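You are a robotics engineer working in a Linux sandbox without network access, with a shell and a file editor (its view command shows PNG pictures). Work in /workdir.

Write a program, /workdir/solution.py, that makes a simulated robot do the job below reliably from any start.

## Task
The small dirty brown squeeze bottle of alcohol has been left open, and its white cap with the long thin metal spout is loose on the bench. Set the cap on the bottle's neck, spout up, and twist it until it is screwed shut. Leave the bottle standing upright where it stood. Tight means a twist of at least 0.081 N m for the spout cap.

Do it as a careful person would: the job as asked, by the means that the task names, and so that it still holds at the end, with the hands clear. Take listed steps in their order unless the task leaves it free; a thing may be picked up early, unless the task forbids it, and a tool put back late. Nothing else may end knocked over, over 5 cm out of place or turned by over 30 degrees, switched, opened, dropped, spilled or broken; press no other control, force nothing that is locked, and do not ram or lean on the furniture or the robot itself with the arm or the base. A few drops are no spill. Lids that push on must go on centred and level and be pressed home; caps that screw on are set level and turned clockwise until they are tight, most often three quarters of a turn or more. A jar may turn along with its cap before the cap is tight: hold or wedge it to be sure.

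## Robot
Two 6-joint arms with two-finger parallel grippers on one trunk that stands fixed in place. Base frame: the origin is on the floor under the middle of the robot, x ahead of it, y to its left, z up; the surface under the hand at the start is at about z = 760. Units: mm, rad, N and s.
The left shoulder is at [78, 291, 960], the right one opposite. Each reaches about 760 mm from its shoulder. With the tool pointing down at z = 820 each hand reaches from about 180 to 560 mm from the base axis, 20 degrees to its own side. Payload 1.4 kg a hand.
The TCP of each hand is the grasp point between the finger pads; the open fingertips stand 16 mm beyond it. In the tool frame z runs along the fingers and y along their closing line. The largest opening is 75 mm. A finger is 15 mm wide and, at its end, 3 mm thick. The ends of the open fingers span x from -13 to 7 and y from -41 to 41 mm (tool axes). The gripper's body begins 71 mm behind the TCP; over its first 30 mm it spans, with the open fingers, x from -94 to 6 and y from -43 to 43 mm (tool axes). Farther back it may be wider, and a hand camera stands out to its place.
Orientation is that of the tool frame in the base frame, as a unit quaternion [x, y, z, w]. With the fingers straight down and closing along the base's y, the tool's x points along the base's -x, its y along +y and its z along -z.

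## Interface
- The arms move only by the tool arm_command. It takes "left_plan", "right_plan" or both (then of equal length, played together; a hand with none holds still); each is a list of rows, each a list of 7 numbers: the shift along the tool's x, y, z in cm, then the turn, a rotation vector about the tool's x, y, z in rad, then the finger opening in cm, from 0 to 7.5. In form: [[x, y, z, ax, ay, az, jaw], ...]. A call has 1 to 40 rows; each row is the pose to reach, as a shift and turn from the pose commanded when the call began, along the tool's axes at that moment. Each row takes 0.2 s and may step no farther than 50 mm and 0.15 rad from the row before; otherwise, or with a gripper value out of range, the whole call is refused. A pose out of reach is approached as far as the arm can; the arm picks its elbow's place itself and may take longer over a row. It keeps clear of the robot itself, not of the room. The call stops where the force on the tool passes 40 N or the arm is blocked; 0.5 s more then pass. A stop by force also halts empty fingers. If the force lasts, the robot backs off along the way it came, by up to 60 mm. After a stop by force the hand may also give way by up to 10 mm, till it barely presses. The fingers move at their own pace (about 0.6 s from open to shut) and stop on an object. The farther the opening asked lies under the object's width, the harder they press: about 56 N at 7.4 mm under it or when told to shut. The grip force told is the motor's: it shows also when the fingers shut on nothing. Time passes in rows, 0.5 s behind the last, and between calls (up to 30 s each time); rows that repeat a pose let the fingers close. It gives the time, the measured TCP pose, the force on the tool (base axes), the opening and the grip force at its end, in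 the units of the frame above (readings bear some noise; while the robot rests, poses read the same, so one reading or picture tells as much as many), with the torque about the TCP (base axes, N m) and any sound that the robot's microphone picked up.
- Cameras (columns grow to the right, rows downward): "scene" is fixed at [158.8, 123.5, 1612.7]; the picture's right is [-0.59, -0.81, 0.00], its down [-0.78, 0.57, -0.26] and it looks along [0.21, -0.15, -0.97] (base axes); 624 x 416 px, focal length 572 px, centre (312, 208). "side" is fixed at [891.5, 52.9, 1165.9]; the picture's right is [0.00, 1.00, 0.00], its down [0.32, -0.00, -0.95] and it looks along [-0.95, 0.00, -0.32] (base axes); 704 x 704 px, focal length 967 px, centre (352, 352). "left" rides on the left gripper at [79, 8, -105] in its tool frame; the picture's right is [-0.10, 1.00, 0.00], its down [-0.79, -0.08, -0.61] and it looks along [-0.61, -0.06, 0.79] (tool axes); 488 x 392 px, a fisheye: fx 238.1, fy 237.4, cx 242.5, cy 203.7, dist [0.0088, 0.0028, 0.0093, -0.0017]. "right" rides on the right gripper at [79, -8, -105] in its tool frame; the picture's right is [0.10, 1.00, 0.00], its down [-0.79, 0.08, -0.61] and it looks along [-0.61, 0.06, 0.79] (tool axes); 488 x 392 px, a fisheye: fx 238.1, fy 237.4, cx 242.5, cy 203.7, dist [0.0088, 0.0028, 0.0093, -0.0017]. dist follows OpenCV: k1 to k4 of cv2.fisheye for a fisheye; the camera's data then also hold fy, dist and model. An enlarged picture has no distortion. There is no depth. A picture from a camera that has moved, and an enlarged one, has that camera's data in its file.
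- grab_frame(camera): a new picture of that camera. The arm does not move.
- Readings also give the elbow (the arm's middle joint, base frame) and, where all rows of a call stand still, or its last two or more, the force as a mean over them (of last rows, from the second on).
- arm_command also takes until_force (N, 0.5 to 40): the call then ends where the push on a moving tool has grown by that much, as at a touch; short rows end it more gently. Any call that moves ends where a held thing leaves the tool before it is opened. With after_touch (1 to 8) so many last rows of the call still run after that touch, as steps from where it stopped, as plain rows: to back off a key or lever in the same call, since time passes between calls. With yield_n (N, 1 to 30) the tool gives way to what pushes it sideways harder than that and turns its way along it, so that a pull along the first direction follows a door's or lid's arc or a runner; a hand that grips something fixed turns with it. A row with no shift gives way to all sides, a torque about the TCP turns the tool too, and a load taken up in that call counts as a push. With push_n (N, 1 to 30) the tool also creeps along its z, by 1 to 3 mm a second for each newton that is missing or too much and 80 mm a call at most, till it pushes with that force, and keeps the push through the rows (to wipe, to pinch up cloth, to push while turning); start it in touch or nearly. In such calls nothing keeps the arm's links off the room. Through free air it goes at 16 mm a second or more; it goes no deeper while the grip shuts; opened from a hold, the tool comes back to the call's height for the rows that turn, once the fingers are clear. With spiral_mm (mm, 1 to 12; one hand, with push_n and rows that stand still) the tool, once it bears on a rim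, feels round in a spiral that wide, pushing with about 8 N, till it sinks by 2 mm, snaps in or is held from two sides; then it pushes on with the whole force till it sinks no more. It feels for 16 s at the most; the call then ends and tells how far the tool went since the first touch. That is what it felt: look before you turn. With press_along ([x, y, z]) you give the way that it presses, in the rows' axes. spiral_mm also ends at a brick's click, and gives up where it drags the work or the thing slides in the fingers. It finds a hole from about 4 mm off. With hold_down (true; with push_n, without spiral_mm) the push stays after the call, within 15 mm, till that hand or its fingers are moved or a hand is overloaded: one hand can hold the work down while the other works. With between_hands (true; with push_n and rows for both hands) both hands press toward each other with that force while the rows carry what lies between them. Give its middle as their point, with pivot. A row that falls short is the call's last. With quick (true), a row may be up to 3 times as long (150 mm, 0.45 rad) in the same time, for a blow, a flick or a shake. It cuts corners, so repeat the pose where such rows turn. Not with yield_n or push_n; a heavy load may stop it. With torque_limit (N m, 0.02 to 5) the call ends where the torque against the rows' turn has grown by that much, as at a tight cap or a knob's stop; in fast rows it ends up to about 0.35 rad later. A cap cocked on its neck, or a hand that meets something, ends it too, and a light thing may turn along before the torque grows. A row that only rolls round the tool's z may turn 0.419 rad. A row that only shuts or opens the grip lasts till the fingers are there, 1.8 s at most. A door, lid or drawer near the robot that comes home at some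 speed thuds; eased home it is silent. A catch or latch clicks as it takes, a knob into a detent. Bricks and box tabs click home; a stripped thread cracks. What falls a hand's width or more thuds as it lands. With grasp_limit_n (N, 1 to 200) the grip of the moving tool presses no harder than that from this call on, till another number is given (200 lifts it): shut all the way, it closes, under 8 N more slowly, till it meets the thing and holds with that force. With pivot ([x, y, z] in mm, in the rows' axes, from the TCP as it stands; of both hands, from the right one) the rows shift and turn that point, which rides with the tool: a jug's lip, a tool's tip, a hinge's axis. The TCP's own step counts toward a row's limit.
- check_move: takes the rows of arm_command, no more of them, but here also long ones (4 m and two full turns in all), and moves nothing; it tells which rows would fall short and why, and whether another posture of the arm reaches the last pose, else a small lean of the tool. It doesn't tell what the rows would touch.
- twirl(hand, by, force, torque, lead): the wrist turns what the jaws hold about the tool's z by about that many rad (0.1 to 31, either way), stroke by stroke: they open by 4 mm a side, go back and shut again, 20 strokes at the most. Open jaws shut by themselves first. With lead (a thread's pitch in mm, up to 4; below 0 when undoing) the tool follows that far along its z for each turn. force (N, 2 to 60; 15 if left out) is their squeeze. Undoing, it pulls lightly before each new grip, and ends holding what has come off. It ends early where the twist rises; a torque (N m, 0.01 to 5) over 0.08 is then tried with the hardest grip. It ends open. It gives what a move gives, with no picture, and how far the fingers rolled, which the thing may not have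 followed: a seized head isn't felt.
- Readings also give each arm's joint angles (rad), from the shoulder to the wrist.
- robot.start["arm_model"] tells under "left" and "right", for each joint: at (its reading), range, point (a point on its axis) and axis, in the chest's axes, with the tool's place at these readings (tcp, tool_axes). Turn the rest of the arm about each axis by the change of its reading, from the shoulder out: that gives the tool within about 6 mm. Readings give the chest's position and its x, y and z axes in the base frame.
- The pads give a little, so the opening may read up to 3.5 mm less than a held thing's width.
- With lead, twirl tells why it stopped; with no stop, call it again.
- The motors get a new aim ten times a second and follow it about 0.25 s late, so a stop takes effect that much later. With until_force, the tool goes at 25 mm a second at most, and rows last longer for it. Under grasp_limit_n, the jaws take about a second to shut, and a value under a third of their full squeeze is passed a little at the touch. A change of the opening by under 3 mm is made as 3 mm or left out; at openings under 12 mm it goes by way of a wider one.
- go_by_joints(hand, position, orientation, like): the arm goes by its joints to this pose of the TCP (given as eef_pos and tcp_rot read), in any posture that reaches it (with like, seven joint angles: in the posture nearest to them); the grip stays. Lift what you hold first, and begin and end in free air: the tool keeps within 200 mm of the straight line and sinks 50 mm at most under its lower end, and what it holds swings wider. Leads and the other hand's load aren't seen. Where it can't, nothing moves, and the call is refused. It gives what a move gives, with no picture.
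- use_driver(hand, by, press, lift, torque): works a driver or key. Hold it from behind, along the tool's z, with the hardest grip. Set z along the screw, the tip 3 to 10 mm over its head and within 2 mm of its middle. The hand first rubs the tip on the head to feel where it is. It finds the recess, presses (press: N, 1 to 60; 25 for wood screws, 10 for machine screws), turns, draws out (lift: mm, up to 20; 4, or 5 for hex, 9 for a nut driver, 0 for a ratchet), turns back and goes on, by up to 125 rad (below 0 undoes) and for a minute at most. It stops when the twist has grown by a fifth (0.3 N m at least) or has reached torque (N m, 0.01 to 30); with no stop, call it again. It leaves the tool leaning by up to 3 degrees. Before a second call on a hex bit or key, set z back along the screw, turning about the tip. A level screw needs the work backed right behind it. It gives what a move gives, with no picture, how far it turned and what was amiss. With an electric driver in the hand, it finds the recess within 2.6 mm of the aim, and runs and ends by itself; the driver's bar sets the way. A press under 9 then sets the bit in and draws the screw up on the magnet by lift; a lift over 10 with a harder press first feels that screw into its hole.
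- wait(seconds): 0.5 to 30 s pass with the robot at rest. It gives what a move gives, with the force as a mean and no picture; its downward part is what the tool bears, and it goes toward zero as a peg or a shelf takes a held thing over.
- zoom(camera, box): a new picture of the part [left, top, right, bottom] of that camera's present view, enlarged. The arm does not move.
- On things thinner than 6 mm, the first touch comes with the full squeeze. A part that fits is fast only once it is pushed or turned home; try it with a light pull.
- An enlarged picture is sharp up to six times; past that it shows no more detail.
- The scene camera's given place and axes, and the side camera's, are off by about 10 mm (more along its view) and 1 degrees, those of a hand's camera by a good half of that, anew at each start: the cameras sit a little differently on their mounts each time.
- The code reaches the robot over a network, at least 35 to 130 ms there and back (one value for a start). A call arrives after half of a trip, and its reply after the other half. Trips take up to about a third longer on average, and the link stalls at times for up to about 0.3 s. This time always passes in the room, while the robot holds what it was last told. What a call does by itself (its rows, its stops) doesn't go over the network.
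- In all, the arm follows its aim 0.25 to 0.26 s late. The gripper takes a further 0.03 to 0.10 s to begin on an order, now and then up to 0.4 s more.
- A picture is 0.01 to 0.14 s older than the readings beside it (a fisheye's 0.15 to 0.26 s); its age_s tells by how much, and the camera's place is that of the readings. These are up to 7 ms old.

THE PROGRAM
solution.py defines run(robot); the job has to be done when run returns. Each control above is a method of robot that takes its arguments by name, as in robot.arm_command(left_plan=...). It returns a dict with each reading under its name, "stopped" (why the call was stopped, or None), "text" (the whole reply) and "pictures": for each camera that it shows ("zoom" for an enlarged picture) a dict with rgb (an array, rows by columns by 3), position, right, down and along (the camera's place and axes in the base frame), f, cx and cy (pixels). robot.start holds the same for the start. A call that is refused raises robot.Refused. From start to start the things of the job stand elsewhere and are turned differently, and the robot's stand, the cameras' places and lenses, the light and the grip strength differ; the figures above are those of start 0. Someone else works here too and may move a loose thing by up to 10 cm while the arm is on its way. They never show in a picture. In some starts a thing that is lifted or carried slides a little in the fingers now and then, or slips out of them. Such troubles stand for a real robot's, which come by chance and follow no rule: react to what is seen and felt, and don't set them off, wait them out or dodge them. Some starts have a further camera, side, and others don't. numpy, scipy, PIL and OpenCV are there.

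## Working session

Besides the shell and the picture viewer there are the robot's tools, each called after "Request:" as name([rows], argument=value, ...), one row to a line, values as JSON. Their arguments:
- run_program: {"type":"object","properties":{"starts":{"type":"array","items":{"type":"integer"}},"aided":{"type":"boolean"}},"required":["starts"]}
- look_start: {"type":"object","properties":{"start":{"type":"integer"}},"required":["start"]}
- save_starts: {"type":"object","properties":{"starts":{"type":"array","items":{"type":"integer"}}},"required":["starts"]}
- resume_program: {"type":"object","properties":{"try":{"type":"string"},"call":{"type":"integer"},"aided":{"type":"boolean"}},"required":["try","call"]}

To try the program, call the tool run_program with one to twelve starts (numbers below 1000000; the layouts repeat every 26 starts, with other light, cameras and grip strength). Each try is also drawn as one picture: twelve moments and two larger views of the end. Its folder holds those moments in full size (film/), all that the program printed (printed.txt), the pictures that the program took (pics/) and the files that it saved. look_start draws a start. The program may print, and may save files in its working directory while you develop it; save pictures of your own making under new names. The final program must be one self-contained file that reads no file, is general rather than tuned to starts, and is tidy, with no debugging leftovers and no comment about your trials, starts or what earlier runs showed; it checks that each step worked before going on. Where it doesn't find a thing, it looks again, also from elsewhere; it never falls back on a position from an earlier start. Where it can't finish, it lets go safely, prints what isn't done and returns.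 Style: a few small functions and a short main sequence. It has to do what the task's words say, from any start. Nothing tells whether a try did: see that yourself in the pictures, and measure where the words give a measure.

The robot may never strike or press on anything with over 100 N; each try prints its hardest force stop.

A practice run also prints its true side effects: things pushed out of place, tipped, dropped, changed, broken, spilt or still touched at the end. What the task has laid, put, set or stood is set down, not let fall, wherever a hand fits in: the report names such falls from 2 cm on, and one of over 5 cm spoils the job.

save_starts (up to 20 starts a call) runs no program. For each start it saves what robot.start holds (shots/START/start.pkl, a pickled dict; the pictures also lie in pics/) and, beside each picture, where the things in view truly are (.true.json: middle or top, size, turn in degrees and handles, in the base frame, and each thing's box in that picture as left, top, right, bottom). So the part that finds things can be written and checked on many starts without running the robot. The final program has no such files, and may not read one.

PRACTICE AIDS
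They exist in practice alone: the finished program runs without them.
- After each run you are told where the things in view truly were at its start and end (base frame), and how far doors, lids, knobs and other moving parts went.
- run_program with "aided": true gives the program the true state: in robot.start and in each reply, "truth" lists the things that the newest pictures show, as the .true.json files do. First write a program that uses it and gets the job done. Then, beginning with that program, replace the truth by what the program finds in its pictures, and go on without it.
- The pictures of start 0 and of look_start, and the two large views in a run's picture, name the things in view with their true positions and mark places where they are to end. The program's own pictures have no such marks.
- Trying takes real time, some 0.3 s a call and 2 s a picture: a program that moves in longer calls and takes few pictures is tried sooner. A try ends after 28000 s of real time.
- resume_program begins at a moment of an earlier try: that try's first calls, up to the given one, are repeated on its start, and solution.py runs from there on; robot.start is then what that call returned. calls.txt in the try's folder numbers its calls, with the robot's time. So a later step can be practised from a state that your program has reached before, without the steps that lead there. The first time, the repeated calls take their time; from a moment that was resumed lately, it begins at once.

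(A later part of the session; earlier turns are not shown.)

```bash
cd /workdir && cat prog.py
```

```text
"""Screws the spout cap onto the squeeze bottle.

The left hand takes the cap. The right hand brings the bottle to where both wrists have room and
holds it there while the left one sets the cap on and twists it tight, then puts it back.
The arms' readings are coarse, so each hand finds its true pose from the grain of the bench.
Units are mm, N and degrees; places are in the base frame as the scene camera sees it.
"""
from contextlib import suppress

import cv2
import numpy as np
from scipy.optimize import least_squares
from scipy.spatial.transform import Rotation as Rot

BENCH = 760.0
UP = np.array([0.0, 0.0, 1.0])
SHOULDER = np.array([78.0, 291.0])
PARKED = np.array([255.0, 340.0, 975.0])
OPEN = 75.0
SEAT = 87 * UP
TIP = np.array([-4.0, 0.0, 16.0])
LOOKOUTS = np.array([(300.0, 30.0, 940.0), (300.0, 160.0, 940.0), (350.0, 100.0, 940.0)])
ATTEMPTS = 5


class Failed(Exception):
    """A step did not work."""


def unit(vector):
    return np.asarray(vector, float) / np.linalg.norm(vector)


def sideways(vector):
    return float(np.hypot(vector[0], vector[1]))


# ---------------------------------------------------------------- pictures

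class View:
    """A picture and its camera's pose; the rotation's columns are right, down and along."""

    def __init__(self, picture, position=None, rotation=None):
        if position is None:
            position = np.array(picture["position"], float)
            rotation = Rot.from_matrix(np.column_stack([picture[k] for k in ("right", "down", "along")]))
        self.picture, self.rgb = picture, picture["rgb"]
        self.position, self.rotation = position, rotation
        self.focal = np.array([picture["f"], picture.get("fy", picture["f"])])
        self.centre = np.array([picture["cx"], picture["cy"]]) - 0.5

    def project(self, points):
        d = (np.asarray(points, float) - self.position) @ self.rotation.as_matrix()
        if self.picture.get("model") != "fisheye":
            return self.centre + self.focal * d[..., :2] / np.maximum(d[..., 2:], 1e-3)
        radius = np.maximum(np.hypot(d[..., 0], d[..., 1]), 1e-9)
        angle = np.arctan2(radius, d[..., 2])
        bent = angle * np.polyval([*self.picture["dist"][::-1], 1], angle ** 2)
        return self.centre + self.focal * d[..., :2] * (bent / radius)[..., None]

    def sample(self, points):
        pixels = self.project(points).astype(np.float32)
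        return cv2.remap(self.rgb, pixels[..., 0], pixels[..., 1], cv2.INTER_LINEAR)


def grain(rgb):
    """The fine pattern of the bare wood in a top view of the bench, and the mask of that wood."""
    image = rgb.astype(np.float32) + 1
    r, g, b = cv2.split(np.log(cv2.GaussianBlur(image, (0, 0), 1.5)))
    wood = rgb.min(2) > 0
    middle = wood & (np.abs(np.linspace(-1, 1, rgb.shape[1])) < 0.33)
    for quality, margin in ((r - b, 0.38), (r - g, 0.19), (r, 1.4)):
        wood &= quality > np.percentile(quality[middle], 80) - margin
    wood = cv2.morphologyEx(wood.astype(np.uint8), cv2.MORPH_CLOSE, np.ones((5, 5), np.uint8))
    wood = cv2.erode(wood, np.ones((7, 7), np.uint8)).astype(np.float32)
    light = np.log(image.mean(2)) * wood
    fine, coarse = (cv2.GaussianBlur(light, (0, 0), s) / (cv2.GaussianBlur(wood, (0, 0), s) + 1e-4)
                    for s in (1.2, 6))
    return np.clip(fine - coarse, -0.15, 0.15) * wood, wood


class BenchMap:
    """The bench top from above, made from the scene camera's picture."""
    CELL, PATCH = 0.75, 22

    def __init__(self, scene):
        x, y = np.meshgrid(np.arange(200, 700, self.CELL), np.arange(-450, 300, self.CELL))
        self.points = np.dstack([x, y, np.full_like(x, BENCH)])
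        self.grain, self.wood = grain(scene.sample(self.points))

    def matches(self, view, reach):
        """Pairs of bench points: where the view puts a patch of grain, and where the map has it."""
        seen, wood = grain(view.sample(self.points))
        ray = self.points - view.position
        wood *= (ray ** 2).sum(2) < -3 * ray[..., 2] * view.focal[0]
        half, wide, pairs = self.PATCH, self.PATCH + reach, []
        for i in range(wide, seen.shape[0] - wide, half):
            for j in range(wide, seen.shape[1] - wide, half):
                patch = np.s_[i - half:i + half + 1, j - half:j + half + 1]
                if wood[patch].mean() < 0.8 or self.wood[patch].mean() < 0.5:
                    continue
                around = self.grain[i - wide:i + wide + 1, j - wide:j + wide + 1]
                score = cv2.matchTemplate(around, seen[patch], cv2.TM_CCOEFF_NORMED)
                _, best, _, (u, v) = cv2.minMaxLoc(score)
                if best > 0.5 and 0 < u < 2 * reach and 0 < v < 2 * reach:
                    before, peak, after = np.array([score[v, u - 1:u + 2], score[v - 1:v + 2, u]]).T
                    shift = np.array([u, v]) - reach + 0.5 * (before - after) / (before - 2 * peak + after - 1e-9)
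                    pairs.append((self.points[i, j], self.points[i, j] + [*shift * self.CELL, 0]))
        return np.array(pairs).reshape(-1, 2, 3)

    def locate(self, view):
        """The view with the camera pose that lays its grain on the map's, or None."""
        for reach in (100, 8, 4):
            pairs = self.matches(view, reach)
            if reach > 8 and len(pairs) >= 12:
                agree = cv2.findHomography(pairs[:, 0, :2], pairs[:, 1, :2], cv2.RANSAC, 2.0)[1]
                pairs = pairs[agree.ravel() > 0]
            if len(pairs) < 12:
                return None

            def misfit(change):
                eye = view.position + change[:3]
                rays = Rot.from_rotvec(change[3:]).apply(pairs[:, 0] - view.position)
                return (eye + rays * (BENCH - eye[2]) / rays[:, 2:] - pairs[:, 1])[:, :2].ravel()

            change = least_squares(misfit, np.zeros(6), loss="soft_l1" if reach > 8 else "cauchy",
                                   f_scale=0.3, x_scale=[1, 1, 1, 0.005, 0.005, 0.005]).x
            view = View(view.picture, view.position + change[:3], Rot.from_rotvec(change[3:]) * view.rotation)
        return view


class Turned:
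    """An upright round thing: its profile as (radius, height) from the foot up, and its sharp corners."""

    def __init__(self, name, profile, sharp=()):
        self.name, self.profile, self.sharp = name, np.array(profile, float), sharp
        self.top = self.profile[-1, 1] * UP

    def outline(self, eye, step=1.2):
        """Points and tangents on the outline that an eye sees, with the foot at the origin."""
        profile, edges = self.profile, np.diff(self.profile, axis=0)
        normals = edges[:, ::-1] * [1, -1]
        distance, bearing = sideways(eye), np.arctan2(eye[1], eye[0])

        def at(radius, height, angle):
            return np.stack(np.broadcast_arrays(radius * np.cos(angle), radius * np.sin(angle), height), -1)

        def facing(k, angle):
            return (normals[k, 0] * (distance * np.cos(angle - bearing) - profile[k, 0])
                    + normals[k, 1] * (eye[2] - profile[k, 1]) > 0)

        points, tangents = [], []
        for k, ((radius, height), edge, normal) in enumerate(zip(profile, edges, normals)):
            cosine = (normal[0] * radius - normal[1] * (eye[2] - height)) / (normal[0] * distance + 1e-9)
            if abs(cosine) < 1:
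                count = max(1, int(np.hypot(*edge) / step / 4))
                r, z = (profile[k] + np.outer((np.arange(count) + 0.5) / count, edge)).T
                for angle in (bearing - np.arccos(cosine), bearing + np.arccos(cosine)):
                    points.append(at(r, z, angle))
                    tangents.append(at(r + edge[0], z + edge[1], angle) - points[-1])
            if k and edges[k - 1] @ normal > 0:
                angle = np.arange(0, 2 * np.pi, step / radius / (2 if k in self.sharp else 1))
                seen = np.logical_or if k in self.sharp else np.logical_xor
                angle = angle[seen(facing(k - 1, angle), facing(k, angle))]
                points.append(at(radius, height, angle))
                tangents.append(at(1, 0, angle + np.pi / 2))
        return np.vstack(points), np.vstack(tangents)


class Fingertips:
    """The open fingers as their own camera sees them, in the tool frame."""
    top = 16 * UP
    corners = np.array([(-15.5, 37.5, 4), (-4.6, 37.5, 16), (6, 37.5, 16), (6, 40.4, 16),
                        (6.5, 41.4, 8), (6.5, 43.6, -4)])

    def outline(self, eye):
        points = np.linspace(self.corners[:-1], self.corners[1:], 21)[1::2].reshape(-1, 3)
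        tangents = np.tile(np.diff(self.corners, axis=0), (10, 1))
        return tuple(np.vstack([half, half * [1, -1, 1]]) for half in (points, tangents))


BODY = [(0, 0), (16, 0), (17.3, 2.5), (17.3, 64), (16.6, 69), (14.8, 73), (11.8, 76.3)]
BOTTLE = Turned("bottle", BODY + [(7.95, 78.3), (7.95, 84), (0, 84)], sharp=(8,))
CAPPED_BOTTLE = Turned("bottle", BODY + [(10.7, 77), (10.7, 84), (8.9, 87.2), (0, 87.2)])
CAP = Turned("cap", [(0, 0), (9.75, 0), (9.75, 1.2), (8.9, 2.2), (0, 2.2)])
RAISED_CAP = Turned("cap", [(0, -9), (10.1, -9), (10.7, -8), (10.7, -1), (9.75, 1.2), (8.9, 2.2), (0, 2.2)])


def edge_scores(view, shape, foot, shifts, width):
    """For each shift of the shape, how well its outline lies on edges of that width (0 to 1)."""
    points, tangents = shape.outline(view.position - foot)
    points = points + foot
    along = view.project(points + 0.01 * tangents) - view.project(points)
    pixels = max(1.0, width * view.focal[0] / np.linalg.norm(view.position - foot))
    across = pixels * along[:, ::-1] * [1, -1] / np.linalg.norm(along, axis=1)[:, None]
    image = np.log(cv2.GaussianBlur(view.rgb.astype(np.float32), (0, 0), 0.5 * pixels) + 12)
    seen = view.project(points + shifts[:, None])
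    one, other = (cv2.remap(image, (seen + side).astype(np.float32), None, cv2.INTER_LINEAR,
                            borderMode=cv2.BORDER_REPLICATE) for side in (across, -across))
    contrast = np.linalg.norm(one - other, axis=2)
    return (contrast / (contrast + 0.3)).mean(1)


def fit(view, shape, foot, reach, depth=0.0):
    """The shape's foot, within reach sideways and depth along the line of sight, and its score."""
    sight, gone = unit(foot + shape.top - view.position), 0.0
    for wide, deep in ((reach, depth), (max(reach / 4, 2.5), depth), (1.6, depth), (0.6, depth / 3), (0.2, depth / 9)):
        flat = np.linspace(-wide, wide, 17)
        steps = np.unique(np.clip(gone + np.linspace(-deep, deep, 9), -depth, depth)) - gone
        x, y, t = (grid.ravel() for grid in np.meshgrid(flat, flat, steps))
        shifts = np.column_stack([x, y, 0 * x]) + np.outer(t, sight)
        scores = edge_scores(view, shape, foot, shifts, max(wide / 7, 0.15))
        foot, gone = foot + shifts[scores.argmax()], gone + t[scores.argmax()]
    return foot, scores.max()


def share(mask, radius):
    """The share of each cell's surroundings that the mask covers."""
    kernel = cv2.getStructuringElement(cv2.MORPH_ELLIPSE, (2 * radius + 1,) * 2).astype(np.float32)
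    return cv2.filter2D(mask.astype(np.float32), -1, kernel / kernel.sum())


def find(view, shape):
    """The foot of the cap or the bottle, told by its colour on bare wood and by its outline, or None."""
    x, y = np.meshgrid(np.arange(250, 650, 1.5), np.arange(-380, 260, 1.5))
    feet = np.dstack([x, y, np.full_like(x, BENCH)])
    rgb = view.sample(feet + 0.6 * shape.top)
    colour = np.log(rgb.astype(np.float32) + 8)
    r, g, b = cv2.split(colour - np.median(colour[grain(rgb)[1] > 0], axis=0))
    pale, tint = b - r, np.abs(g - (r + b) / 2)
    wood = (np.abs(pale) < 0.14) & (tint < 0.06) & (r > -0.9)
    white = (pale > 0.3) & (tint < 0.1) & (r > -0.1)
    brown = (pale > 0.12) & (pale < 0.45) & (tint < 0.06) & (np.abs(r + 0.5) < 0.6)
    if shape is CAP:
        alike = 1.4 * share(white, 6) * share(wood, 16) ** 2
    else:
        alike = share(brown | white if shape is CAPPED_BOTTLE else brown, 10) * share(wood, 27) ** 2
    alike = cv2.GaussianBlur(alike, (0, 0), 1.5)
    peaks = (alike == cv2.dilate(alike, np.ones((21, 21)))) & (alike > 0.15)
    best, found = 0.23, None
    for foot, likeness in zip(feet[peaks], alike[peaks]):
        foot, score = fit(view, shape, foot, 14)
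        if score * likeness > best:
            best, found = score * likeness, foot
    return found


# ---------------------------------------------------------------- the robot

def tool(yaw, lean):
    """Fingers down with the gripper's body toward yaw, leaning back so that the body goes down."""
    return Rot.from_euler("ZY", [yaw, 180 + lean], degrees=True)


class Rig:
    """The robot, its newest readings, the map of the bench and how far the job has got."""

    def __init__(self, robot):
        self.robot, self.readings, self.map = robot, robot.start, None
        self.left, self.right = Capper(self, "left", 1), Holder(self, "right", -1)
        self.home = self.spot = self.aside = self.seat = None
        self.capped = self.tight = False

    def bottle(self):
        return CAPPED_BOTTLE if self.capped else BOTTLE

    def grab(self, camera):
        return self.robot.grab_frame(camera=camera)["pictures"][camera]

    def zoom(self, camera, pixel, half):
        size = np.array(self.robot.start["pictures"][camera]["rgb"].shape[1::-1])
        middle = np.clip(pixel, half, size - half)
        box = [int(edge) for edge in (*(middle - half), *(middle + half))]
        return self.robot.zoom(camera=camera, box=box)["pictures"]["zoom"]


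class Hand:
    """One arm. Its poses are the readings, put right by the last look at the bench."""

    def __init__(self, rig, name, side):
        self.rig, self.name, self.side = rig, name, side
        self.jaw, self.load, self.ground = OPEN, None, BENCH
        self.offset, self.twist = np.zeros(3), Rot.identity()
        camera = View(rig.robot.start["pictures"][name])
        self.mount = self.given_mount = self.in_tool(camera.position), self.pose()[1].inv() * camera.rotation

    def reading(self, what):
        return np.array(self.rig.readings[f"{self.name}_{what}"])

    def pose(self):
        return self.reading("eef_pos") + self.offset, self.twist * Rot.from_quat(self.reading("tcp_rot"))

    def place_of(self, point):
        """Where a point that rides with the tool is."""
        position, rotation = self.pose()
        return position + rotation.apply(point)

    def in_tool(self, place):
        position, rotation = self.pose()
        return rotation.inv().apply(place - position)

    def bearing(self, place):
        x, y = place[:2] - SHOULDER * [1, self.side]
        return np.degrees(np.arctan2(y, x))

    def view(self, picture):
        return View(picture, self.place_of(self.mount[0]), self.pose()[1] * self.mount[1])

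    def zoom(self, place, half):
        pixel = self.view(self.rig.robot.start["pictures"][self.name]).project(place)
        return self.rig.zoom(self.name, pixel, half)

    def calibrate(self):
< truncated lines 315-322 >
...         best, self.mount = score, (self.given_mount[0] - shift, self.given_mount[1])
            if best > 0.66:
                break
        if best < 0.5 or self.look() is None:
            raise Failed(f"the {self.name} camera does not make out its fingertips and the bench")

    def look(self):
        """Puts the pose right by the grain that the hand's camera sees; gives that view, or None."""
        view = self.rig.map.locate(self.view(self.rig.grab(self.name)))
        if view is not None:
            rotation = view.rotation * self.mount[1].inv()
            self.offset = view.position - rotation.apply(self.mount[0]) - self.reading("eef_pos")
            self.twist = rotation * Rot.from_quat(self.reading("tcp_rot")).inv()
        return view

    def measure(self, shape, foot, reach=6, depth=8):
        """The foot of a shape that should be about there, from a close picture."""
        picture = self.zoom(foot + 0.7 * shape.top, 45 if shape.name == "cap" else 80)
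        foot, score = fit(self.view(picture), shape, foot, reach, depth)
        if score < 0.35:
            raise Failed(f"the {shape.name} is not where it was expected")
        return foot

    def play(self, rows, **options):
        """Runs rows of (shift, turn) in base axes; gives the reason for a harmless stop, if any."""
        to_tool = self.pose()[1].inv()
        plan = [[*map(float, to_tool.apply(shift) / 10), *map(float, to_tool.apply(turn)), self.jaw / 10]
                for shift, turn in rows]
        self.rig.readings = self.rig.robot.arm_command(**{f"{self.name}_plan": plan}, **options)
        stopped = self.rig.readings["stopped"] or ""
        if stopped and "torque" not in stopped and "held thing" not in stopped:
            raise Failed(f"the {self.name} hand was stopped: {stopped}")
        return stopped

    def move(self, shift, turn=np.zeros(3), step=30):
        count = int(np.clip(np.ceil(max(np.linalg.norm(shift) / step, np.linalg.norm(turn) / 0.12)), 1, 40))
        self.play([(shift * k / count, turn * k / count) for k in range(1, count + 1)])
        self.check_hold()

    def error(self, position, rotation):
        now, turned = self.pose()
        return position - now, (rotation * turned.inv()).as_rotvec()

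    def go(self, position, rotation, step=30):
        self.move(*self.error(position, rotation), step)

    def settle(self, position, rotation, near=1.0, level=2.0):
        """Takes up what the soft joints leave of a move."""
        for _ in range(10):
            shift, turn = self.error(position, rotation)
            if sideways(shift) < near and abs(shift[2]) < level and np.linalg.norm(turn) < 0.02:
                return
            self.move(0.8 * shift, 0.8 * turn, step=10)
        if np.linalg.norm(self.error(position, rotation)[0]) > 2 * level:
            raise Failed(f"the {self.name} hand does not get to its place")

    def rise(self, height):
        """Goes straight up till the fingertips are that high over the bench."""
        for _ in range(3):
            missing = BENCH + height - self.place_of(TIP)[2]
            if missing <= 0:
                return
            self.move((missing + 12) * UP, step=15)
        raise Failed(f"the {self.name} hand does not get clear")

    def park(self):
        self.go(PARKED * [1, self.side, 1], tool(90 * self.side, 0))

    def go_to_lookout(self, lookout):
        self.go(lookout * [1, self.side, 1], tool(0, 0))

    def open(self, jaw):
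        self.jaw, self.load = jaw, None
        self.play([(np.zeros(3), np.zeros(3))] * 2)

    def grip(self, force, jaw=0.0):
        """Shuts the fingers with that force, no farther than jaw, and tells their opening."""
        self.jaw = jaw
        self.play([(np.zeros(3), np.zeros(3))] * 7, grasp_limit_n=force)
        return self.reading("finger_gap")

    def take(self, foot):
        self.open(self.narrow)
        self.shut()
        self.load, self.ground = self.in_tool(foot), foot[2]
        self.check_hold()

    def check_hold(self):
        """Shuts the fingers again where the grip has gone slack, and fails if the load is gone."""
        if self.load is not None and not self.holds():
            self.shut()
            if not self.holds():
                self.load = None
                raise Failed(f"the {self.name} hand has lost its hold")

    def twist_about(self, axis, angle, rows, sink, **options):
        """Swings the tool about the upright line through a place; anticlockwise is positive."""
        arm = self.pose()[0] - axis
        parts = np.outer(np.arange(1, rows + 1) / rows, UP)
        return self.play([(Rot.from_rotvec(turn).apply(arm) - arm - sink * part, turn)
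                          for part, turn in zip(parts, np.radians(angle) * parts)], **options)

    def pose_with_load(self, place):
        rotation = self.pose_over(place, 0)[1]
        return place - rotation.apply(self.load), rotation

    def carry(self, place):
        """Carries the load there in short stretches: up first, then across, down last."""
        position, rotation = self.pose_with_load(place)
        over = np.maximum(position[2], self.pose()[0][2]) * UP + position * [1, 1, 0]
        self.move((self.error(over, rotation)[0][2] + 6) * UP, step=8)
        for _ in range(20):
            shift, turn = self.error(over, rotation)
            if sideways(shift) < 5:
                if over[2] - position[2] > 10:
                    self.go(position, rotation, step=8)
                return
            part = min(1.0, 40 / sideways(shift))
            self.move(shift * [part, part, 0.7], part * turn, step=7)
        raise Failed(f"the {self.name} hand does not get to its place")

    def lower(self, place, press):
        """Steers the load straight down on a place, then bears on it till the joints give by press mm.

        Gives the strain: the part of the way that was asked for and not made."""
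        asked = self.pose()[0]
        for _ in range(60):
            shift = place - self.place_of(self.load)
            press -= 2 * (shift[2] > -2.5)
            if press < 0 or self.pose()[0][2] - asked[2] > 24:
                break
            step = shift * [0.7, 0.7, 0] - 2 * UP
            self.move(step)
            asked = asked + step
        return asked - self.pose()[0]


class Capper(Hand):
    """The hand for the cap."""
    heights, spread, narrow = (110, 60, 14), 30, 16

    def pose_over(self, foot, height):
        """The pose that has the fingers' lowest corner on the cap's axis, that high over its foot."""
        rotation = tool(self.bearing(foot) + 110, 25)
        return foot + height * UP - rotation.apply(TIP), rotation

    def shut(self):
        self.grip(30)

    def holds(self):
        return 1.5 < self.reading("finger_gap") < 9 and self.reading("grip_force") > 10


class Holder(Hand):
    """The hand for the bottle. It shuts only a little under the bottle's width, so as not to squeeze it."""
    heights, spread, narrow = (165, 105, 53), OPEN, 45

    def pose_over(self, foot, height):
        """The pose that takes the bottle from the side, with the camera above it."""
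        rotation = tool(self.bearing(foot) - 112, 48)
        return foot + height * UP - 5 * unit(rotation.apply(UP) * [1, 1, 0]), rotation

    def shut(self):
        self.grip(14, jaw=32)

    def holds(self):
        return self.reading("finger_gap") < 38 and self.reading("grip_force") > 3


# ---------------------------------------------------------------- the steps

def sight(hand, shape):
    """Where a thing stands, as the scene camera shows it or else the hand's own from a few places."""
    for lookout in (None, *LOOKOUTS):
        if lookout is None:
            view = View(hand.rig.grab("scene"))
        else:
            hand.go_to_lookout(lookout)
            view = hand.look()
        foot = None if view is None else find(view, shape)
        if foot is not None:
            return foot
    raise Failed(f"the {shape.name} is nowhere to be seen")


def close_in(hand, shape, foot):
    """Measures a thing that stands between the open fingers, centres them and takes it."""
    hand.look()
    foot = hand.measure(shape, foot, reach=10)
    hand.settle(*hand.pose_over(foot, hand.heights[-1]))
    hand.take(foot)
    return foot


def pick_up(hand, shape, foot):
    """Comes down on a standing thing, measuring it anew on the way, and takes it. Gives its foot."""
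    for height in hand.heights[:-1]:
        hand.go(*hand.pose_over(foot, height))
        if hand.look() is None:
            raise Failed(f"the {hand.name} camera does not know the bench")
        foot = hand.measure(shape, foot, reach=12)
        hand.jaw = hand.spread
    hand.settle(*hand.pose_over(foot, hand.heights[-1]))
    return close_in(hand, shape, foot)


def set_down(hand, place):
    """Carries the load there just clear of the bench, stands it down, eases off and opens the fingers."""
    place = np.array([*place[:2], hand.ground])
    hand.carry(place + 10 * UP)
    hand.look()
    strain = hand.lower(place, press=6)
    hand.move(-0.7 * strain, step=4)
    hand.open(hand.spread)
    return place


def withdraw(hand):
    hand.rise(150)
    hand.jaw = OPEN
    hand.park()


def survey(rig):
    """Maps the bench with the hands out of the way, and lets each hand find its true pose."""
    rig.left.park()
    rig.right.park()
    rig.map = BenchMap(View(rig.grab("scene")))
    for hand in (rig.left, rig.right):
        hand.calibrate()
        hand.park()


def take_cap(rig):
    """Takes the cap and holds it beside the spot for the work, which is near where it stood."""
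    cap = pick_up(rig.left, CAP, sight(rig.left, CAP))
    if rig.spot is None:
        x, y, _ = rig.right.offset
        rig.spot = np.array([np.clip(cap[0] + 25, x + 385, x + 415), y + 60, cap[2]])
        rig.aside = rig.spot + [-10, 100, 0]
    rig.left.carry(rig.aside + 12 * UP)


def take_bottle(rig):
    foot = pick_up(rig.right, rig.bottle(), sight(rig.right, rig.bottle()))
    if rig.home is None:
        rig.home = foot


def steady_bottle(rig):
    """Stands the bottle on the spot, holds it down there and measures the cap's seat on its neck."""
    right = rig.right
    close_in(right, rig.bottle(), set_down(right, rig.spot))
    right.move(-8 * UP, step=2)
    right.look()
    rig.seat = right.measure(rig.bottle(), right.place_of(right.load)) + SEAT


def start_thread(left, right, neck):
    """Lowers the cap on the neck, steered by the holding hand's camera, and twists it a little.

    Tells whether it then holds against a light pull."""
    for height in (18, 8):
        left.lower(right.place_of(neck) + height * UP, press=0)
        left.load = left.in_tool(right.measure(RAISED_CAP, left.place_of(left.load)))
    left.lower(right.place_of(neck), press=10)
    left.twist_about(left.place_of(left.load), -30, 6, sink=4)
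    apart = left.pose()[0] - right.pose()[0]
    left.move(32 * UP, step=4)
    return (left.pose()[0] - right.pose()[0] - apart)[2] < 6


def seat_cap(rig):
    """Brings the cap over the neck and sets it on till it catches on the thread."""
    left, right = rig.left, rig.right
    neck = right.in_tool(rig.seat)
    for _ in range(4):
        left.carry(right.place_of(neck) + 30 * UP)
        left.go(*left.pose_with_load(right.place_of(neck) + 30 * UP))
        left.look()
        left.load = left.in_tool(left.measure(RAISED_CAP, left.place_of(left.load), depth=20))
        if start_thread(left, right, neck):
            rig.capped, left.load = True, None
            left.move(-22 * UP, step=4)
            return
        left.twist_about(left.place_of(left.load), 30, 6, sink=0)
    raise Failed("the cap did not catch on the thread")


def return_to_cap(hand, seat):
    """Brings the empty fingers down round the spout of a cap that is on already."""
    hand.go(*hand.pose_over(seat, 63))
    hand.look()
    hand.settle(*hand.pose_over(seat, 14))


def grip_rim(hand, foot):
    """Takes the cap by its rim; gives its foot."""
    foot, height = hand.measure(RAISED_CAP, foot), -4
    for _ in range(3):
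        hand.settle(*hand.pose_over(foot, height), near=1.5, level=1.5)
        gap = hand.grip(28)
        if 17 < gap < 21.5:
            return foot
        height += -2 if gap < 12 else 2
        hand.open(32)
    raise Failed("the fingers do not get the cap's rim")


def tighten(rig, strokes, angle, torque):
    """Twists the cap clockwise, stroke by stroke. Tells whether two strokes in a row met that torque."""
    hand, stops = rig.left, 0
    for _ in range(strokes):
        rig.seat = grip_rim(hand, rig.seat)
        stopped = hand.twist_about(rig.seat, -angle, 14, sink=3, torque_limit=torque)
        hand.open(32)
        hand.go(*hand.pose_over(rig.seat, -4))
        if stopped:
            rig.right.move(-5 * UP, step=2)
        stops = stops + ("torque" in stopped) if stopped else 0
        if stops == 2:
            return True
    return False


def screw_cap(rig):
    """Twists the cap till it meets more than the twist asked for, then snugs it home.

    The snugging ends at twice that twist, or once the bottle has been turning along for a while."""
    rig.left.open(32)
    if not tighten(rig, strokes=20, angle=30, torque=0.1):
        raise Failed("the cap did not come tight")
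    tighten(rig, strokes=7, angle=18, torque=0.2)
    rig.tight = True
    rig.left.open(40)
    withdraw(rig.left)


def put_back(rig):
    set_down(rig.right, rig.home)
    withdraw(rig.right)
    if sideways(sight(rig.right, CAPPED_BOTTLE) - rig.home) > 20:
        raise Failed("the bottle is not where it stood")


def let_go(rig):
    """Stands down what the hands hold, the bottle where it stood, and takes them clear."""
    for hand, place in ((rig.left, rig.aside), (rig.right, rig.home)):
        with suppress(Failed, rig.robot.Refused):
            if hand.load is not None:
                set_down(hand, place)
        with suppress(Failed, rig.robot.Refused):
            hand.open(max(hand.jaw, hand.spread))
            withdraw(hand)


def work(rig):
    """Does what is left of the job."""
    survey(rig)
    if not rig.capped:
        take_cap(rig)
    take_bottle(rig)
    if not rig.tight:
        steady_bottle(rig)
        if rig.capped:
            return_to_cap(rig.left, rig.seat)
        else:
            seat_cap(rig)
        screw_cap(rig)
    put_back(rig)


def run(robot):
    rig = Rig(robot)
    for _ in range(ATTEMPTS):
        try:
            work(rig)
            print("Done: the cap is screwed tight and the bottle stands where it stood.")
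            return
        except (Failed, robot.Refused) as trouble:
            print(f"Trouble: {trouble}.")
            let_go(rig)
    if rig.tight:
        print("Not done: the cap is tight, but the bottle is not seen standing where it stood.")
    else:
        print("Not done: the cap is", "on but not tight." if rig.capped else "not on the bottle.")
```

```bash
cd /workdir && ls && ls dev && cat dev/wrap.py && cat dev/fe.py
```

```text
ang.py
dev
ev.py
fb.py
fb2.py
fe.py
fe2.py
fe3.py
gr.py
grip.py
ik2.py
jumps.py
mont.py
notes.py
panel.py
pics
prog.py
refit.py
runs
sd.py
sheet.py
shots
slips.py
solution.py
start0
t1.py
t10.py
t11.py
t12.py
t13.py
t14.py
t15.py
t16.py
t17.py
t18.py
t19.py
t2.py
t20.py
t21.py
t22.py
t23.py
t24.py
t25.py
t26.py
t3.py
t4.py
t5.py
t6.py
t7.py
t8.py
t9.py
tab.py
tc.py
tl.py
v
aid.py
base.py
e1.py
e10.py
e11.py
e2.py
e3.py
e4.py
e5.py
e6.py
e7.py
e8.py
e9.py
exp_slide.py
exp_tq.py
hand.py
hand2.py
kin.py
lib.py
loc.py
prog_v1.py
prog_v2.py
prog_v3.py
wrap.py


# ======================= development wrapper =======================
import pickle as _pk, time as _time
np.set_printoptions(precision=1,suppress=True,linewidth=200)
_LOG=[]; _OUT=[]; _FITS=[]
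def say(*a): _OUT.append(f'[{len(_LOG)}] '+' '.join(str(x) for x in a))
def truth():
    for n,t,k,r,_ in _LOG[::-1]:
        if 'truth' in r: return {t['name']:t for t in r['truth']}
    return {}
def tr2():
    T=truth()
    if not T: return ''
    c,b,s=T.get('spout cap'),T.get('alcohol squeeze bottle'),T.get('bottle side')
    f=lambda t:'-' if t is None else f"{int(t['centre'][0])},{int(t['centre'][1])},{t['foot_top_z'][0]:.0f} y{t['yaw']:.0f} t{t['tilt']}"
    return '| cap '+f(c)+' bot '+f(b)+(f" s{s['now']}" if s else '')
class _Proxy:
    def __init__(s,r): s._r=r; s.start=r.start; s.Refused=r.Refused
    def __getattr__(s,name):
        def call(**k):
            r=getattr(s._r,name)(**k)
            _LOG.append((name,name if name!='zoom' and name!='grab_frame' else name[0]+k['camera'],k,dict(r),None))
            x=[l[:130] for l in r['text'].split('\n') if l and name=='arm_command' and not l.startswith(('clock','left_','right_','chest','left joints','right joints','stops so far'))]
            if x: say('   !',x,tr2())
            return r
        return call
def _trace(owner,name,fmt):
    get=owner.__getitem__ if isinstance(owner,dict) else lambda n:getattr(owner,n)
    f=get(name)
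    def g(*a,**k):
        n=len(_LOG); r=f(*a,**k); m=fmt(r,len(_LOG)-n,*a,**k)
        if m: say(m)
        return r
    if isinstance(owner,dict): owner[name]=g
    else: setattr(owner,name,g)
_trace(Hand,'look',lambda r,n,h:f'look {h.name[0]} {r is not None} dp {h.offset} dq {np.degrees(h.twist.as_rotvec())}')
_trace(Hand,'settle',lambda r,n,h,p,q,**k:f'settle {h.name[0]} n={n} e={h.error(p,q)[0]}')
_trace(Hand,'grip',lambda r,n,h,f,*a,**k:f'grip {h.name[0]} {r} {h.reading("grip_force")} {tr2()}')
_trace(Hand,'lower',lambda r,n,h,pl,*a,**k:f'lower {h.name[0]} n={n} e={h.place_of(h.load)-pl} F={h.reading("contact_force")} {tr2()}')
_trace(Hand,'carry',lambda r,n,h,pl,*a,**k:f'carry {h.name[0]} n={n} e={h.place_of(h.load)-pl} {tr2()}')
_trace(Hand,'twist_about',lambda r,n,h,ax,ang,*a,**k:f'twist {"True" if "torque" in r else "Left" if r else "False"} tip {h.place_of(TIP)-ax} Tz {h.reading("torque")[2]:.2f} {tr2()}' if ang<0 else '')
_trace(Hand,'calibrate',lambda r,n,h,*a:f'mount {h.name} n={n} {h.mount[0]}')
_f=fit
def _fit(r,n,v,sh,foot,*a,**k):
    nm=[k for k,x in globals().items() if x is sh]
    if not nm: return f'fit {type(sh).__name__} {r[0]} {r[1]:.2f}'
    _FITS.append((len(_LOG),nm[0],v.position,v.rotation.as_quat(),foot,r))
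    return f'fit {nm[0]} {r[0]} d={r[0]-foot} s={r[1]:.2f} {tr2()}'
_trace(globals(),'fit',_fit)
_trace(globals(),'find',lambda r,n,v,sh:f'find {sh.name} {r}')
_F=Failed.__init__
def _fi(s,*a):
    _F(s,*a); say('FAILED',*a,tr2())
Failed.__init__=_fi
for _n in ('survey','take_cap','take_bottle','steady_bottle','seat_cap','screw_cap','put_back','let_go'):
    def _w(f,n):
        def g(*a,**k):
            say('=====',n,tr2()); return f(*a,**k)
        return g
    globals()[_n]=_w(globals()[_n],_n)
_mv=Hand.move
def _move(h,shift,*a,**k):
    r=h.rig; ap=r.left.pose()[0]-r.right.pose()[0]
    _mv(h,shift,*a,**k)
    if np.allclose(shift,32*UP): say('pull',(r.left.pose()[0]-r.right.pose()[0]-ap)[2].round(1),tr2())
Hand.move=_move
_run=run
def run(robot):
    t=_time.time()
    try: _run(_Proxy(robot))
    except Exception as e:
        import traceback; say(traceback.format_exc()); print('EXC',repr(e))
    finally:
        say('end',tr2(),f'real {_time.time()-t:.0f}')
        open('trace.txt','w').write('\n'.join(_OUT)+'\n')
        _pk.dump((dict(robot.start),_LOG),open('log.pkl','wb')); _pk.dump(_FITS,open('fits.pkl','wb'))cat: dev/fe.py: No such file or directory
```

```bash
cd /workdir && sed -n 308,326p prog.py; echo -----; cat fe.py; echo -----; cat panel.py; echo ----; cat gr.py; echo ----; cat ev.py; echo ---; cat ang.py; echo ---; cat sd.py
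```

```text
    def zoom(self, place, half):
        pixel = self.view(self.rig.robot.start["pictures"][self.name]).project(place)
        return self.rig.zoom(self.name, pixel, half)

    def calibrate(self):
        """Finds where the camera sits on the hand, from how it sees the open fingertips."""
        best = 0.0
        for lookout in LOOKOUTS:
            self.go_to_lookout(lookout)
            view = View(self.zoom(self.place_of(Fingertips.top), 95), *self.given_mount)
            shift, score = fit(view, Fingertips(), np.zeros(3), 14, depth=22)
            if score > best:
                best, self.mount = score, (self.given_mount[0] - shift, self.given_mount[1])
            if best > 0.66:
                break
        if best < 0.5 or self.look() is None:
            raise Failed(f"the {self.name} camera does not make out its fingertips and the bench")

-----
import pickle,sys,glob,json,numpy as np
import prog as P
from fb import cands
def items():
    for d in sorted(glob.glob('shots/[0-9]*')):
        st=pickle.load(open(d+'/start.pkl','rb'))
        T=json.load(open(glob.glob(d+'/pics/*scene.true.json')[0])); T=T if isinstance(T,list) else T.get('things',T)
        yield d,P.View(st['pictures']['scene']),{t['name']:t for t in T},(P.CAP,P.BOTTLE)
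    for d in sorted(glob.glob('runs/02[3-9]*')):
        if not glob.glob(d+'/log.pkl'): continue
        st,log=pickle.load(open(d+'/log.pkl','rb'))
        sc=[r for n,t,k,r,_ in log if t=='gscene']
        if len(sc)<4: continue
        for r,sh in ((sc[1],(P.CAP,P.BOTTLE)),(sc[-1],(P.CAPPED_BOTTLE,))):
            T={t['name']:t for t in r.get('truth',[])}
            if sh[0] is P.CAPPED_BOTTLE and T.get('spout cap',{'centre':[0,0,0]})['centre'][2]<860: continue
            yield d,P.View(r['pictures']['scene']),T,sh
if __name__=='__main__':
    rows=[]
    for d,v,T,shapes in items():
        for sh in shapes:
            nm='spout cap' if sh is P.CAP else 'alcohol squeeze bottle'
            key='cap' if sh is P.CAP else 'bottle' if sh is P.BOTTLE else 'capped'
            res,out=cands(v,sh)
            tr=np.array(T[nm]['centre']) if nm in T else np.zeros(3)
            rows.append((d,key,nm in T,res is not None and P.sideways(res-tr)<35,res is not None,[(P.sideways(f-tr)<35,s,l,f) for f,s,l in out]))
    pickle.dump(rows,open('v/fe.pkl','wb'))
    for key in ('cap','bottle','capped'):
        R=[r for r in rows if r[1]==key]
        print(key,len(R),'right',sum(r[3] for r in R),'wrong',[r[0] for r in R if r[4] and not r[3]],'missed',[r[0] for r in R if r[2] and not r[4]])
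        tr=sorted([(round(s*l,2),round(s,2),round(float(l),2),r[0]) for r in R for t,s,l,f in r[5] if t])
        fa=sorted([(round(s*l,2),round(s,2),round(float(l),2),r[0],f[:2].round().tolist()) for r in R for t,s,l,f in r[5] if not t],reverse=True)
        print(' true low',[(float(a),float(b),c,d) for a,b,c,d in tr[:9]]); print(' true low score',sorted(float(t[1]) for t in tr)[:8])
        print(' false high',[(float(a),float(b),c,d,e) for a,b,c,d,e in fa[:6]]); print(' false high score',sorted([(float(t[1]),t[2]) for t in fa],reverse=True)[:12])
-----
import pickle,sys,glob
for d in sorted(sum([glob.glob(f'runs/{a}*') for a in sys.argv[1:]],[])):
    if not glob.glob(d+'/log.pkl'): continue
    st,log=pickle.load(open(d+'/log.pkl','rb')); R=dict(st); out=[]; last=None
    for i,(n,t,k,r,_) in enumerate(log):
        R.update(r)
        T={t['name']:t for t in r.get('truth',[])}
        s=T.get('bottle side',{}).get('now')
        ck='click' in r.get('text','')
        if ck or (s is not None and (last is None or abs(s-last)>0.35)):
            out.append(f"{i+1}:{s}/g{R['right_finger_gap']}/F{R['right_grip_force']}"+(' CLICK' if ck else '')); last=s if s is not None else last
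    if len(out)>1: print(d[5:],' '.join(out))
----
import pickle,sys,glob,numpy as np
from scipy.spatial.transform import Rotation as Rot
rows=[]
for d in sorted(sum([glob.glob(f'runs/{a}*') for a in sys.argv[1:]],[])):
    if not glob.glob(d+'/log.pkl'): continue
    st,log=pickle.load(open(d+'/log.pkl','rb')); R=dict(st)
    for i,(n,t,k,r,_) in enumerate(log):
        g0=R['right_finger_gap']; R.update(r)
        if n=='arm_command' and 'right_plan' in k and 'grasp_limit_n' in k and g0>40:
            T={t['name']:t for t in r.get('truth',[])}
            b=T.get('alcohol squeeze bottle')
            if not b: continue
            y=Rot.from_quat(R['right_tcp_rot']).apply([0,1,0]); a=np.degrees(np.arctan2(y[1],y[0]))
            rows.append(((b['yaw']-a+90)%180-90,R['right_finger_gap'],R['right_grip_force'],T.get('bottle side',{}).get('now'),d[5:]))
rows.sort()
print('  '.join(f'{a:.0f}:{g}/{F}/{s}' for a,g,F,s,d in rows))
----
import pickle,sys,glob,re,numpy as np
for d in sorted(sum([glob.glob(f'runs/{a}*') for a in sys.argv[1:]],[])):
    try: tr=open(d+'/trace.txt').read().split('\n')
    except Exception as e: print(d,'nolog'); continue
    pull=[l.split()[2] for l in tr if ' pull ' in l]
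    tw=''.join('T' if 'twist True' in l else '.' for l in tr if ' twist ' in l)
    def rel(l):
        m=re.findall(r' y(-?\d+)',l); return int(m[0])-int(m[1]) if len(m)>1 else None
    a=[l for l in tr if '===== screw_cap' in l]; b=[l for l in tr if '===== put_back' in l]
    tot=None
    if a and b and rel(a[0]) is not None and rel(b[-1]) is not None: tot=(rel(a[0])-rel(b[-1]))%360
    s=[float(x) for l in tr for x in re.findall(r' s(-?\d\.\d)$',l)]
    sc=[float(x) for l in tr if re.search(r'fit (CAP|RAISED_CAP|BOTTLE) ',l) and not re.search(r'760\. *\]',l) for x in re.findall(r's=(\d\.\d+)',l)]
    print(d[5:],'pull',*pull,tw,'rim turn',tot,'panel',max(s,default=None),'minscore',min(sc,default=None),tr[-2][:90])
    for l in tr:
        if ('   !' in l and 'torque grew' not in l) or 'FAILED' in l or 'Error' in l: print('     ',l[:220])
---
import sys,glob,re,pickle
for d in sorted(sum([glob.glob(f'runs/{a}*') for a in sys.argv[1:]],[])):
    tr=open(d+'/trace.txt').read().split('\n')
    def rel(l):
        m=re.findall(r' y(-?\d+)',l); return int(m[0])-int(m[1]) if len(m)>1 else None
    pulls=[i for i,l in enumerate(tr) if ' pull ' in l]
    if not pulls: continue
    lo=[l for l in tr[:pulls[-1]] if 'lower l' in l][-1]
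    r0=rel(lo)
    if r0 is None: continue
    tw=[(l,rel(l)) for l in tr[pulls[-1]:] if ' twist ' in l]
    print(d[5:],' '.join(('T' if 'True' in l else '')+str((r0-r)%360) for l,r in tw[-5:] if r is not None),'end',(r0-rel(tr[-2]))%360 if rel(tr[-2]) is not None else None)
---
import pickle,sys,glob,re,numpy as np
from scipy.spatial.transform import Rotation as Rot
np.set_printoptions(precision=1,suppress=True,linewidth=200)
for d in sorted(glob.glob('runs/'+sys.argv[1]+'*')):
    st,log=pickle.load(open(d+'/log.pkl','rb'))
    for l in open(d+'/trace.txt'):
        m=re.match(r'\[(\d+)\] lower r n=(\d+) e=(\[[^\]]*\])',l)
        if not m: continue
        e,n=int(m[1]),int(m[2])
        R=dict(st)
        sent=np.zeros(3)
        f=lambda r:(lambda t:'-' if t is None else f"{int(t['centre'][0])},{int(t['centre'][1])},{t['foot_top_z'][0]:.0f} t{t['tilt']} y{t['yaw']:.0f}")({t['name']:t for t in r.get('truth',[])}.get('alcohol squeeze bottle'))
        for i,(nm,t,k,r,_) in enumerate(log[:e+3]):
            if i==e-n: p0=np.array(R['right_eef_pos']); b0=f(R)
            if e-n<=i<e and nm=='arm_command':
                sent+=Rot.from_quat(R['right_tcp_rot']).apply(np.array(k['right_plan'][-1][:3])*10)
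            if i==e: p1=np.array(R['right_eef_pos']); b1=f(R)
            R.update(r)
            if i>=e and nm=='arm_command' and k.get('right_plan',[[0]*7])[-1][6]>7: p2=np.array(R['right_eef_pos']); b2=f(R); break
        print(d[9:],e,'n',n,'e',m[3],'strain',sent-(p1-p0),'jump',p2-p1,'|',b0,'|',b1,'|',b2)
```

```bash
cd /workdir && cat fb.py; echo ----; cat fe3.py; echo ----; cat ik2.py
```

```text
import pickle,sys,glob,numpy as np,cv2,importlib
import prog as P
np.set_printoptions(precision=1,suppress=True,linewidth=200)
def cands(view,shape):
    out=[]
    f=P.fit
    def g(v,s,foot,*a,**k):
        r=f(v,s,foot,*a,**k); out.append((r[0],r[1],sys._getframe(1).f_locals.get('likeness'))); return r
    P.fit=g
    try: res=P.find(view,shape)
    finally: P.fit=f
    return res,out
if __name__=='__main__':
  tiles=[]
  for d in sorted(sum([glob.glob(f'runs/{a}*') for a in sys.argv[1:]],[])):
    st,log=pickle.load(open(d+'/log.pkl','rb'))
    sc=[(i,r) for i,(n,t,k,r,_) in enumerate(log) if t=='gscene']
    i,r=sc[-1]
    T={t['name']:t for t in r.get('truth',[])}
    b=T.get('alcohol squeeze bottle')
    if not b or b['tilt']>10: continue
    v=P.View(r['pictures']['scene'])
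    res,out=cands(v,P.CAPPED_BOTTLE)
    tr=np.array(b['centre'])
    print(d[5:],i+1,res is not None,' '.join(('*' if P.sideways(f-tr)<35 else '')+f'{s:.2f}x{l:.2f}' for f,s,l in out))
    u=v.project(tr).astype(int)
    tiles.append(cv2.resize(v.rgb[u[1]-50:u[1]+50,u[0]-50:u[0]+50],(300,300),interpolation=cv2.INTER_CUBIC))
  tiles=tiles[:12]; tiles+=[tiles[0]*0]*(12-len(tiles))
  cv2.imwrite('v/capped.png',np.vstack([np.hstack(tiles[k:k+4]) for k in (0,4,8)])[...,::-1])
----
import pickle,numpy as np
rows=pickle.load(open('v/fe2.pkl','rb'))
def ev(name,f,reach):
    print('==',name,reach)
    for key in ('cap','bottle','capped'):
        sh=np.array([78,291 if key=='cap' else -291]); res=[]
        for d,k,C in rows:
            if k!=key: continue
            C=[c for c in C if np.hypot(*(c[5][:2]-sh))<reach]
            t=max([f(c[2],c[3],c[4]) for c in C if c[0]],default=0); fa=max([(f(c[2],c[3],c[4]),tuple(c[1][:2].round())) for c in C if not c[0]],default=(0,0))
            res.append((t,fa[0],d,fa[1]))
        print(key,'true low',[f'{t:.2f} {d[-6:]}' for t,fa,d,_ in sorted(res)[:6]],'false hi',[f'{fa:.2f} {np.array(p)}' for t,fa,d,p in sorted(res,key=lambda r:-r[1])[:3]],'ratio',[f'{t/(fa+1e-3):.2f} {d[-6:]}' for t,fa,d,_ in sorted(res,key=lambda r:r[0]/(r[1]+1e-3))[:5]])
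ev('s a w2',lambda s,a,w:s*a*w*w,999)
ev('s a w2',lambda s,a,w:s*a*w*w,580)
ev('s a w',lambda s,a,w:s*a*w,580)
ev('s2 a w',lambda s,a,w:s*s*a*w,580)
ev('s3 a w',lambda s,a,w:s**3*a*w,580)
print()
rows=[r for r in rows if r[0].startswith('runs')]
ev('runs only s2 a w',lambda s,a,w:s*s*a*w,580)
----
import numpy as np,cv2,pickle
from scipy.spatial.transform import Rotation as Rot
exec(open('dev/kin.py').read())
import prog as P
np.set_printoptions(precision=2,suppress=True,linewidth=200)
st=pickle.load(open('shots/0/start.pkl','rb'))
ch={h:Chain(st['arm_model'][h],np.array(st['chest position'] if 'chest position' in st else [0,0,960.])) for h in('left','right')}
def marg(h,p,q):
    j,e=ch[h].ik(p,q); m=ch[h].margin(j); return (np.degrees(m.min()) if e<1 else -99),int(m.argmin()),j
if __name__=='__main__':
    print(ch['left'].range, st['arm_model']['left']['range'])
    for lean in (20,25,32):
      for spot in ((380,10),(410,10),(440,10),(380,60),(410,60),(380,100),(350,60)):
        row=[]
        for yaw in range(15,111,8):
            q=P.tool(yaw,lean); p=np.array([*spot,843.])-q.apply(P.TIP)
            m,k,_=marg('left',p,q); row.append(f'{m:4.0f}/{k}')
        b=np.degrees(np.arctan2(spot[1]-291,spot[0]-78))
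        print(lean,spot,f'b+107={b+107:.0f}',' '.join(row))
    print('   yaw',list(range(15,111,8)))
```

```bash
cd /workdir && python3 gr.py 026 027 028 | fold -w 220
```

```text
-78:33.9/15.9/-0.0  -77:33.9/15.5/-0.0  -63:34.4/14.2/-0.0  -63:34.0/13.0/-0.0  -41:33.6/11.6/1.0  -37:33.6/10.9/1.0  -34:33.2/12.5/1.4  -32:33.2/10.9/1.3  -23:32.8/9.1/2.1  -20:32.5/9.2/2.5  -17:32.5/8.2/2.3  -17:32.5/8
.4/2.3  -16:33.1/6.9/1.6  -15:33.1/7.2/1.7  -14:32.4/7.7/2.1  -14:33.0/7.2/1.7  -14:32.8/6.7/1.6  -13:32.5/7.9/2.2  -13:32.7/7.9/1.9  -12:32.5/7.8/2.1  -8:32.2/7.9/2.3  -8:32.2/8.7/2.3  -8:32.2/7.8/2.3  -8:32.2/8.0/2.3  
-7:32.8/6.8/1.8  -4:32.2/8.4/2.4  8:32.9/6.7/1.5  11:32.3/7.8/2.3  15:32.5/7.9/2.0  15:32.5/7.7/2.1  32:33.1/11.2/1.7  32:33.1/11.8/1.6  35:33.3/13.5/1.3  38:33.7/14.1/1.3  63:34.4/9.6/-0.0  64:34.2/15.9/-0.0  71:34.2/13
.6/-0.0  71:34.2/14.4/-0.0  74:34.2/14.5/-0.0  78:33.8/16.7/-0.0  78:34.0/16.2/-0.0  78:34.0/16.5/-0.0  79:34.0/16.5/-0.0  79:33.8/17.0/-0.0  79:34.0/16.0/-0.0  80:33.8/15.2/-0.0  80:33.8/14.9/-0.0
```

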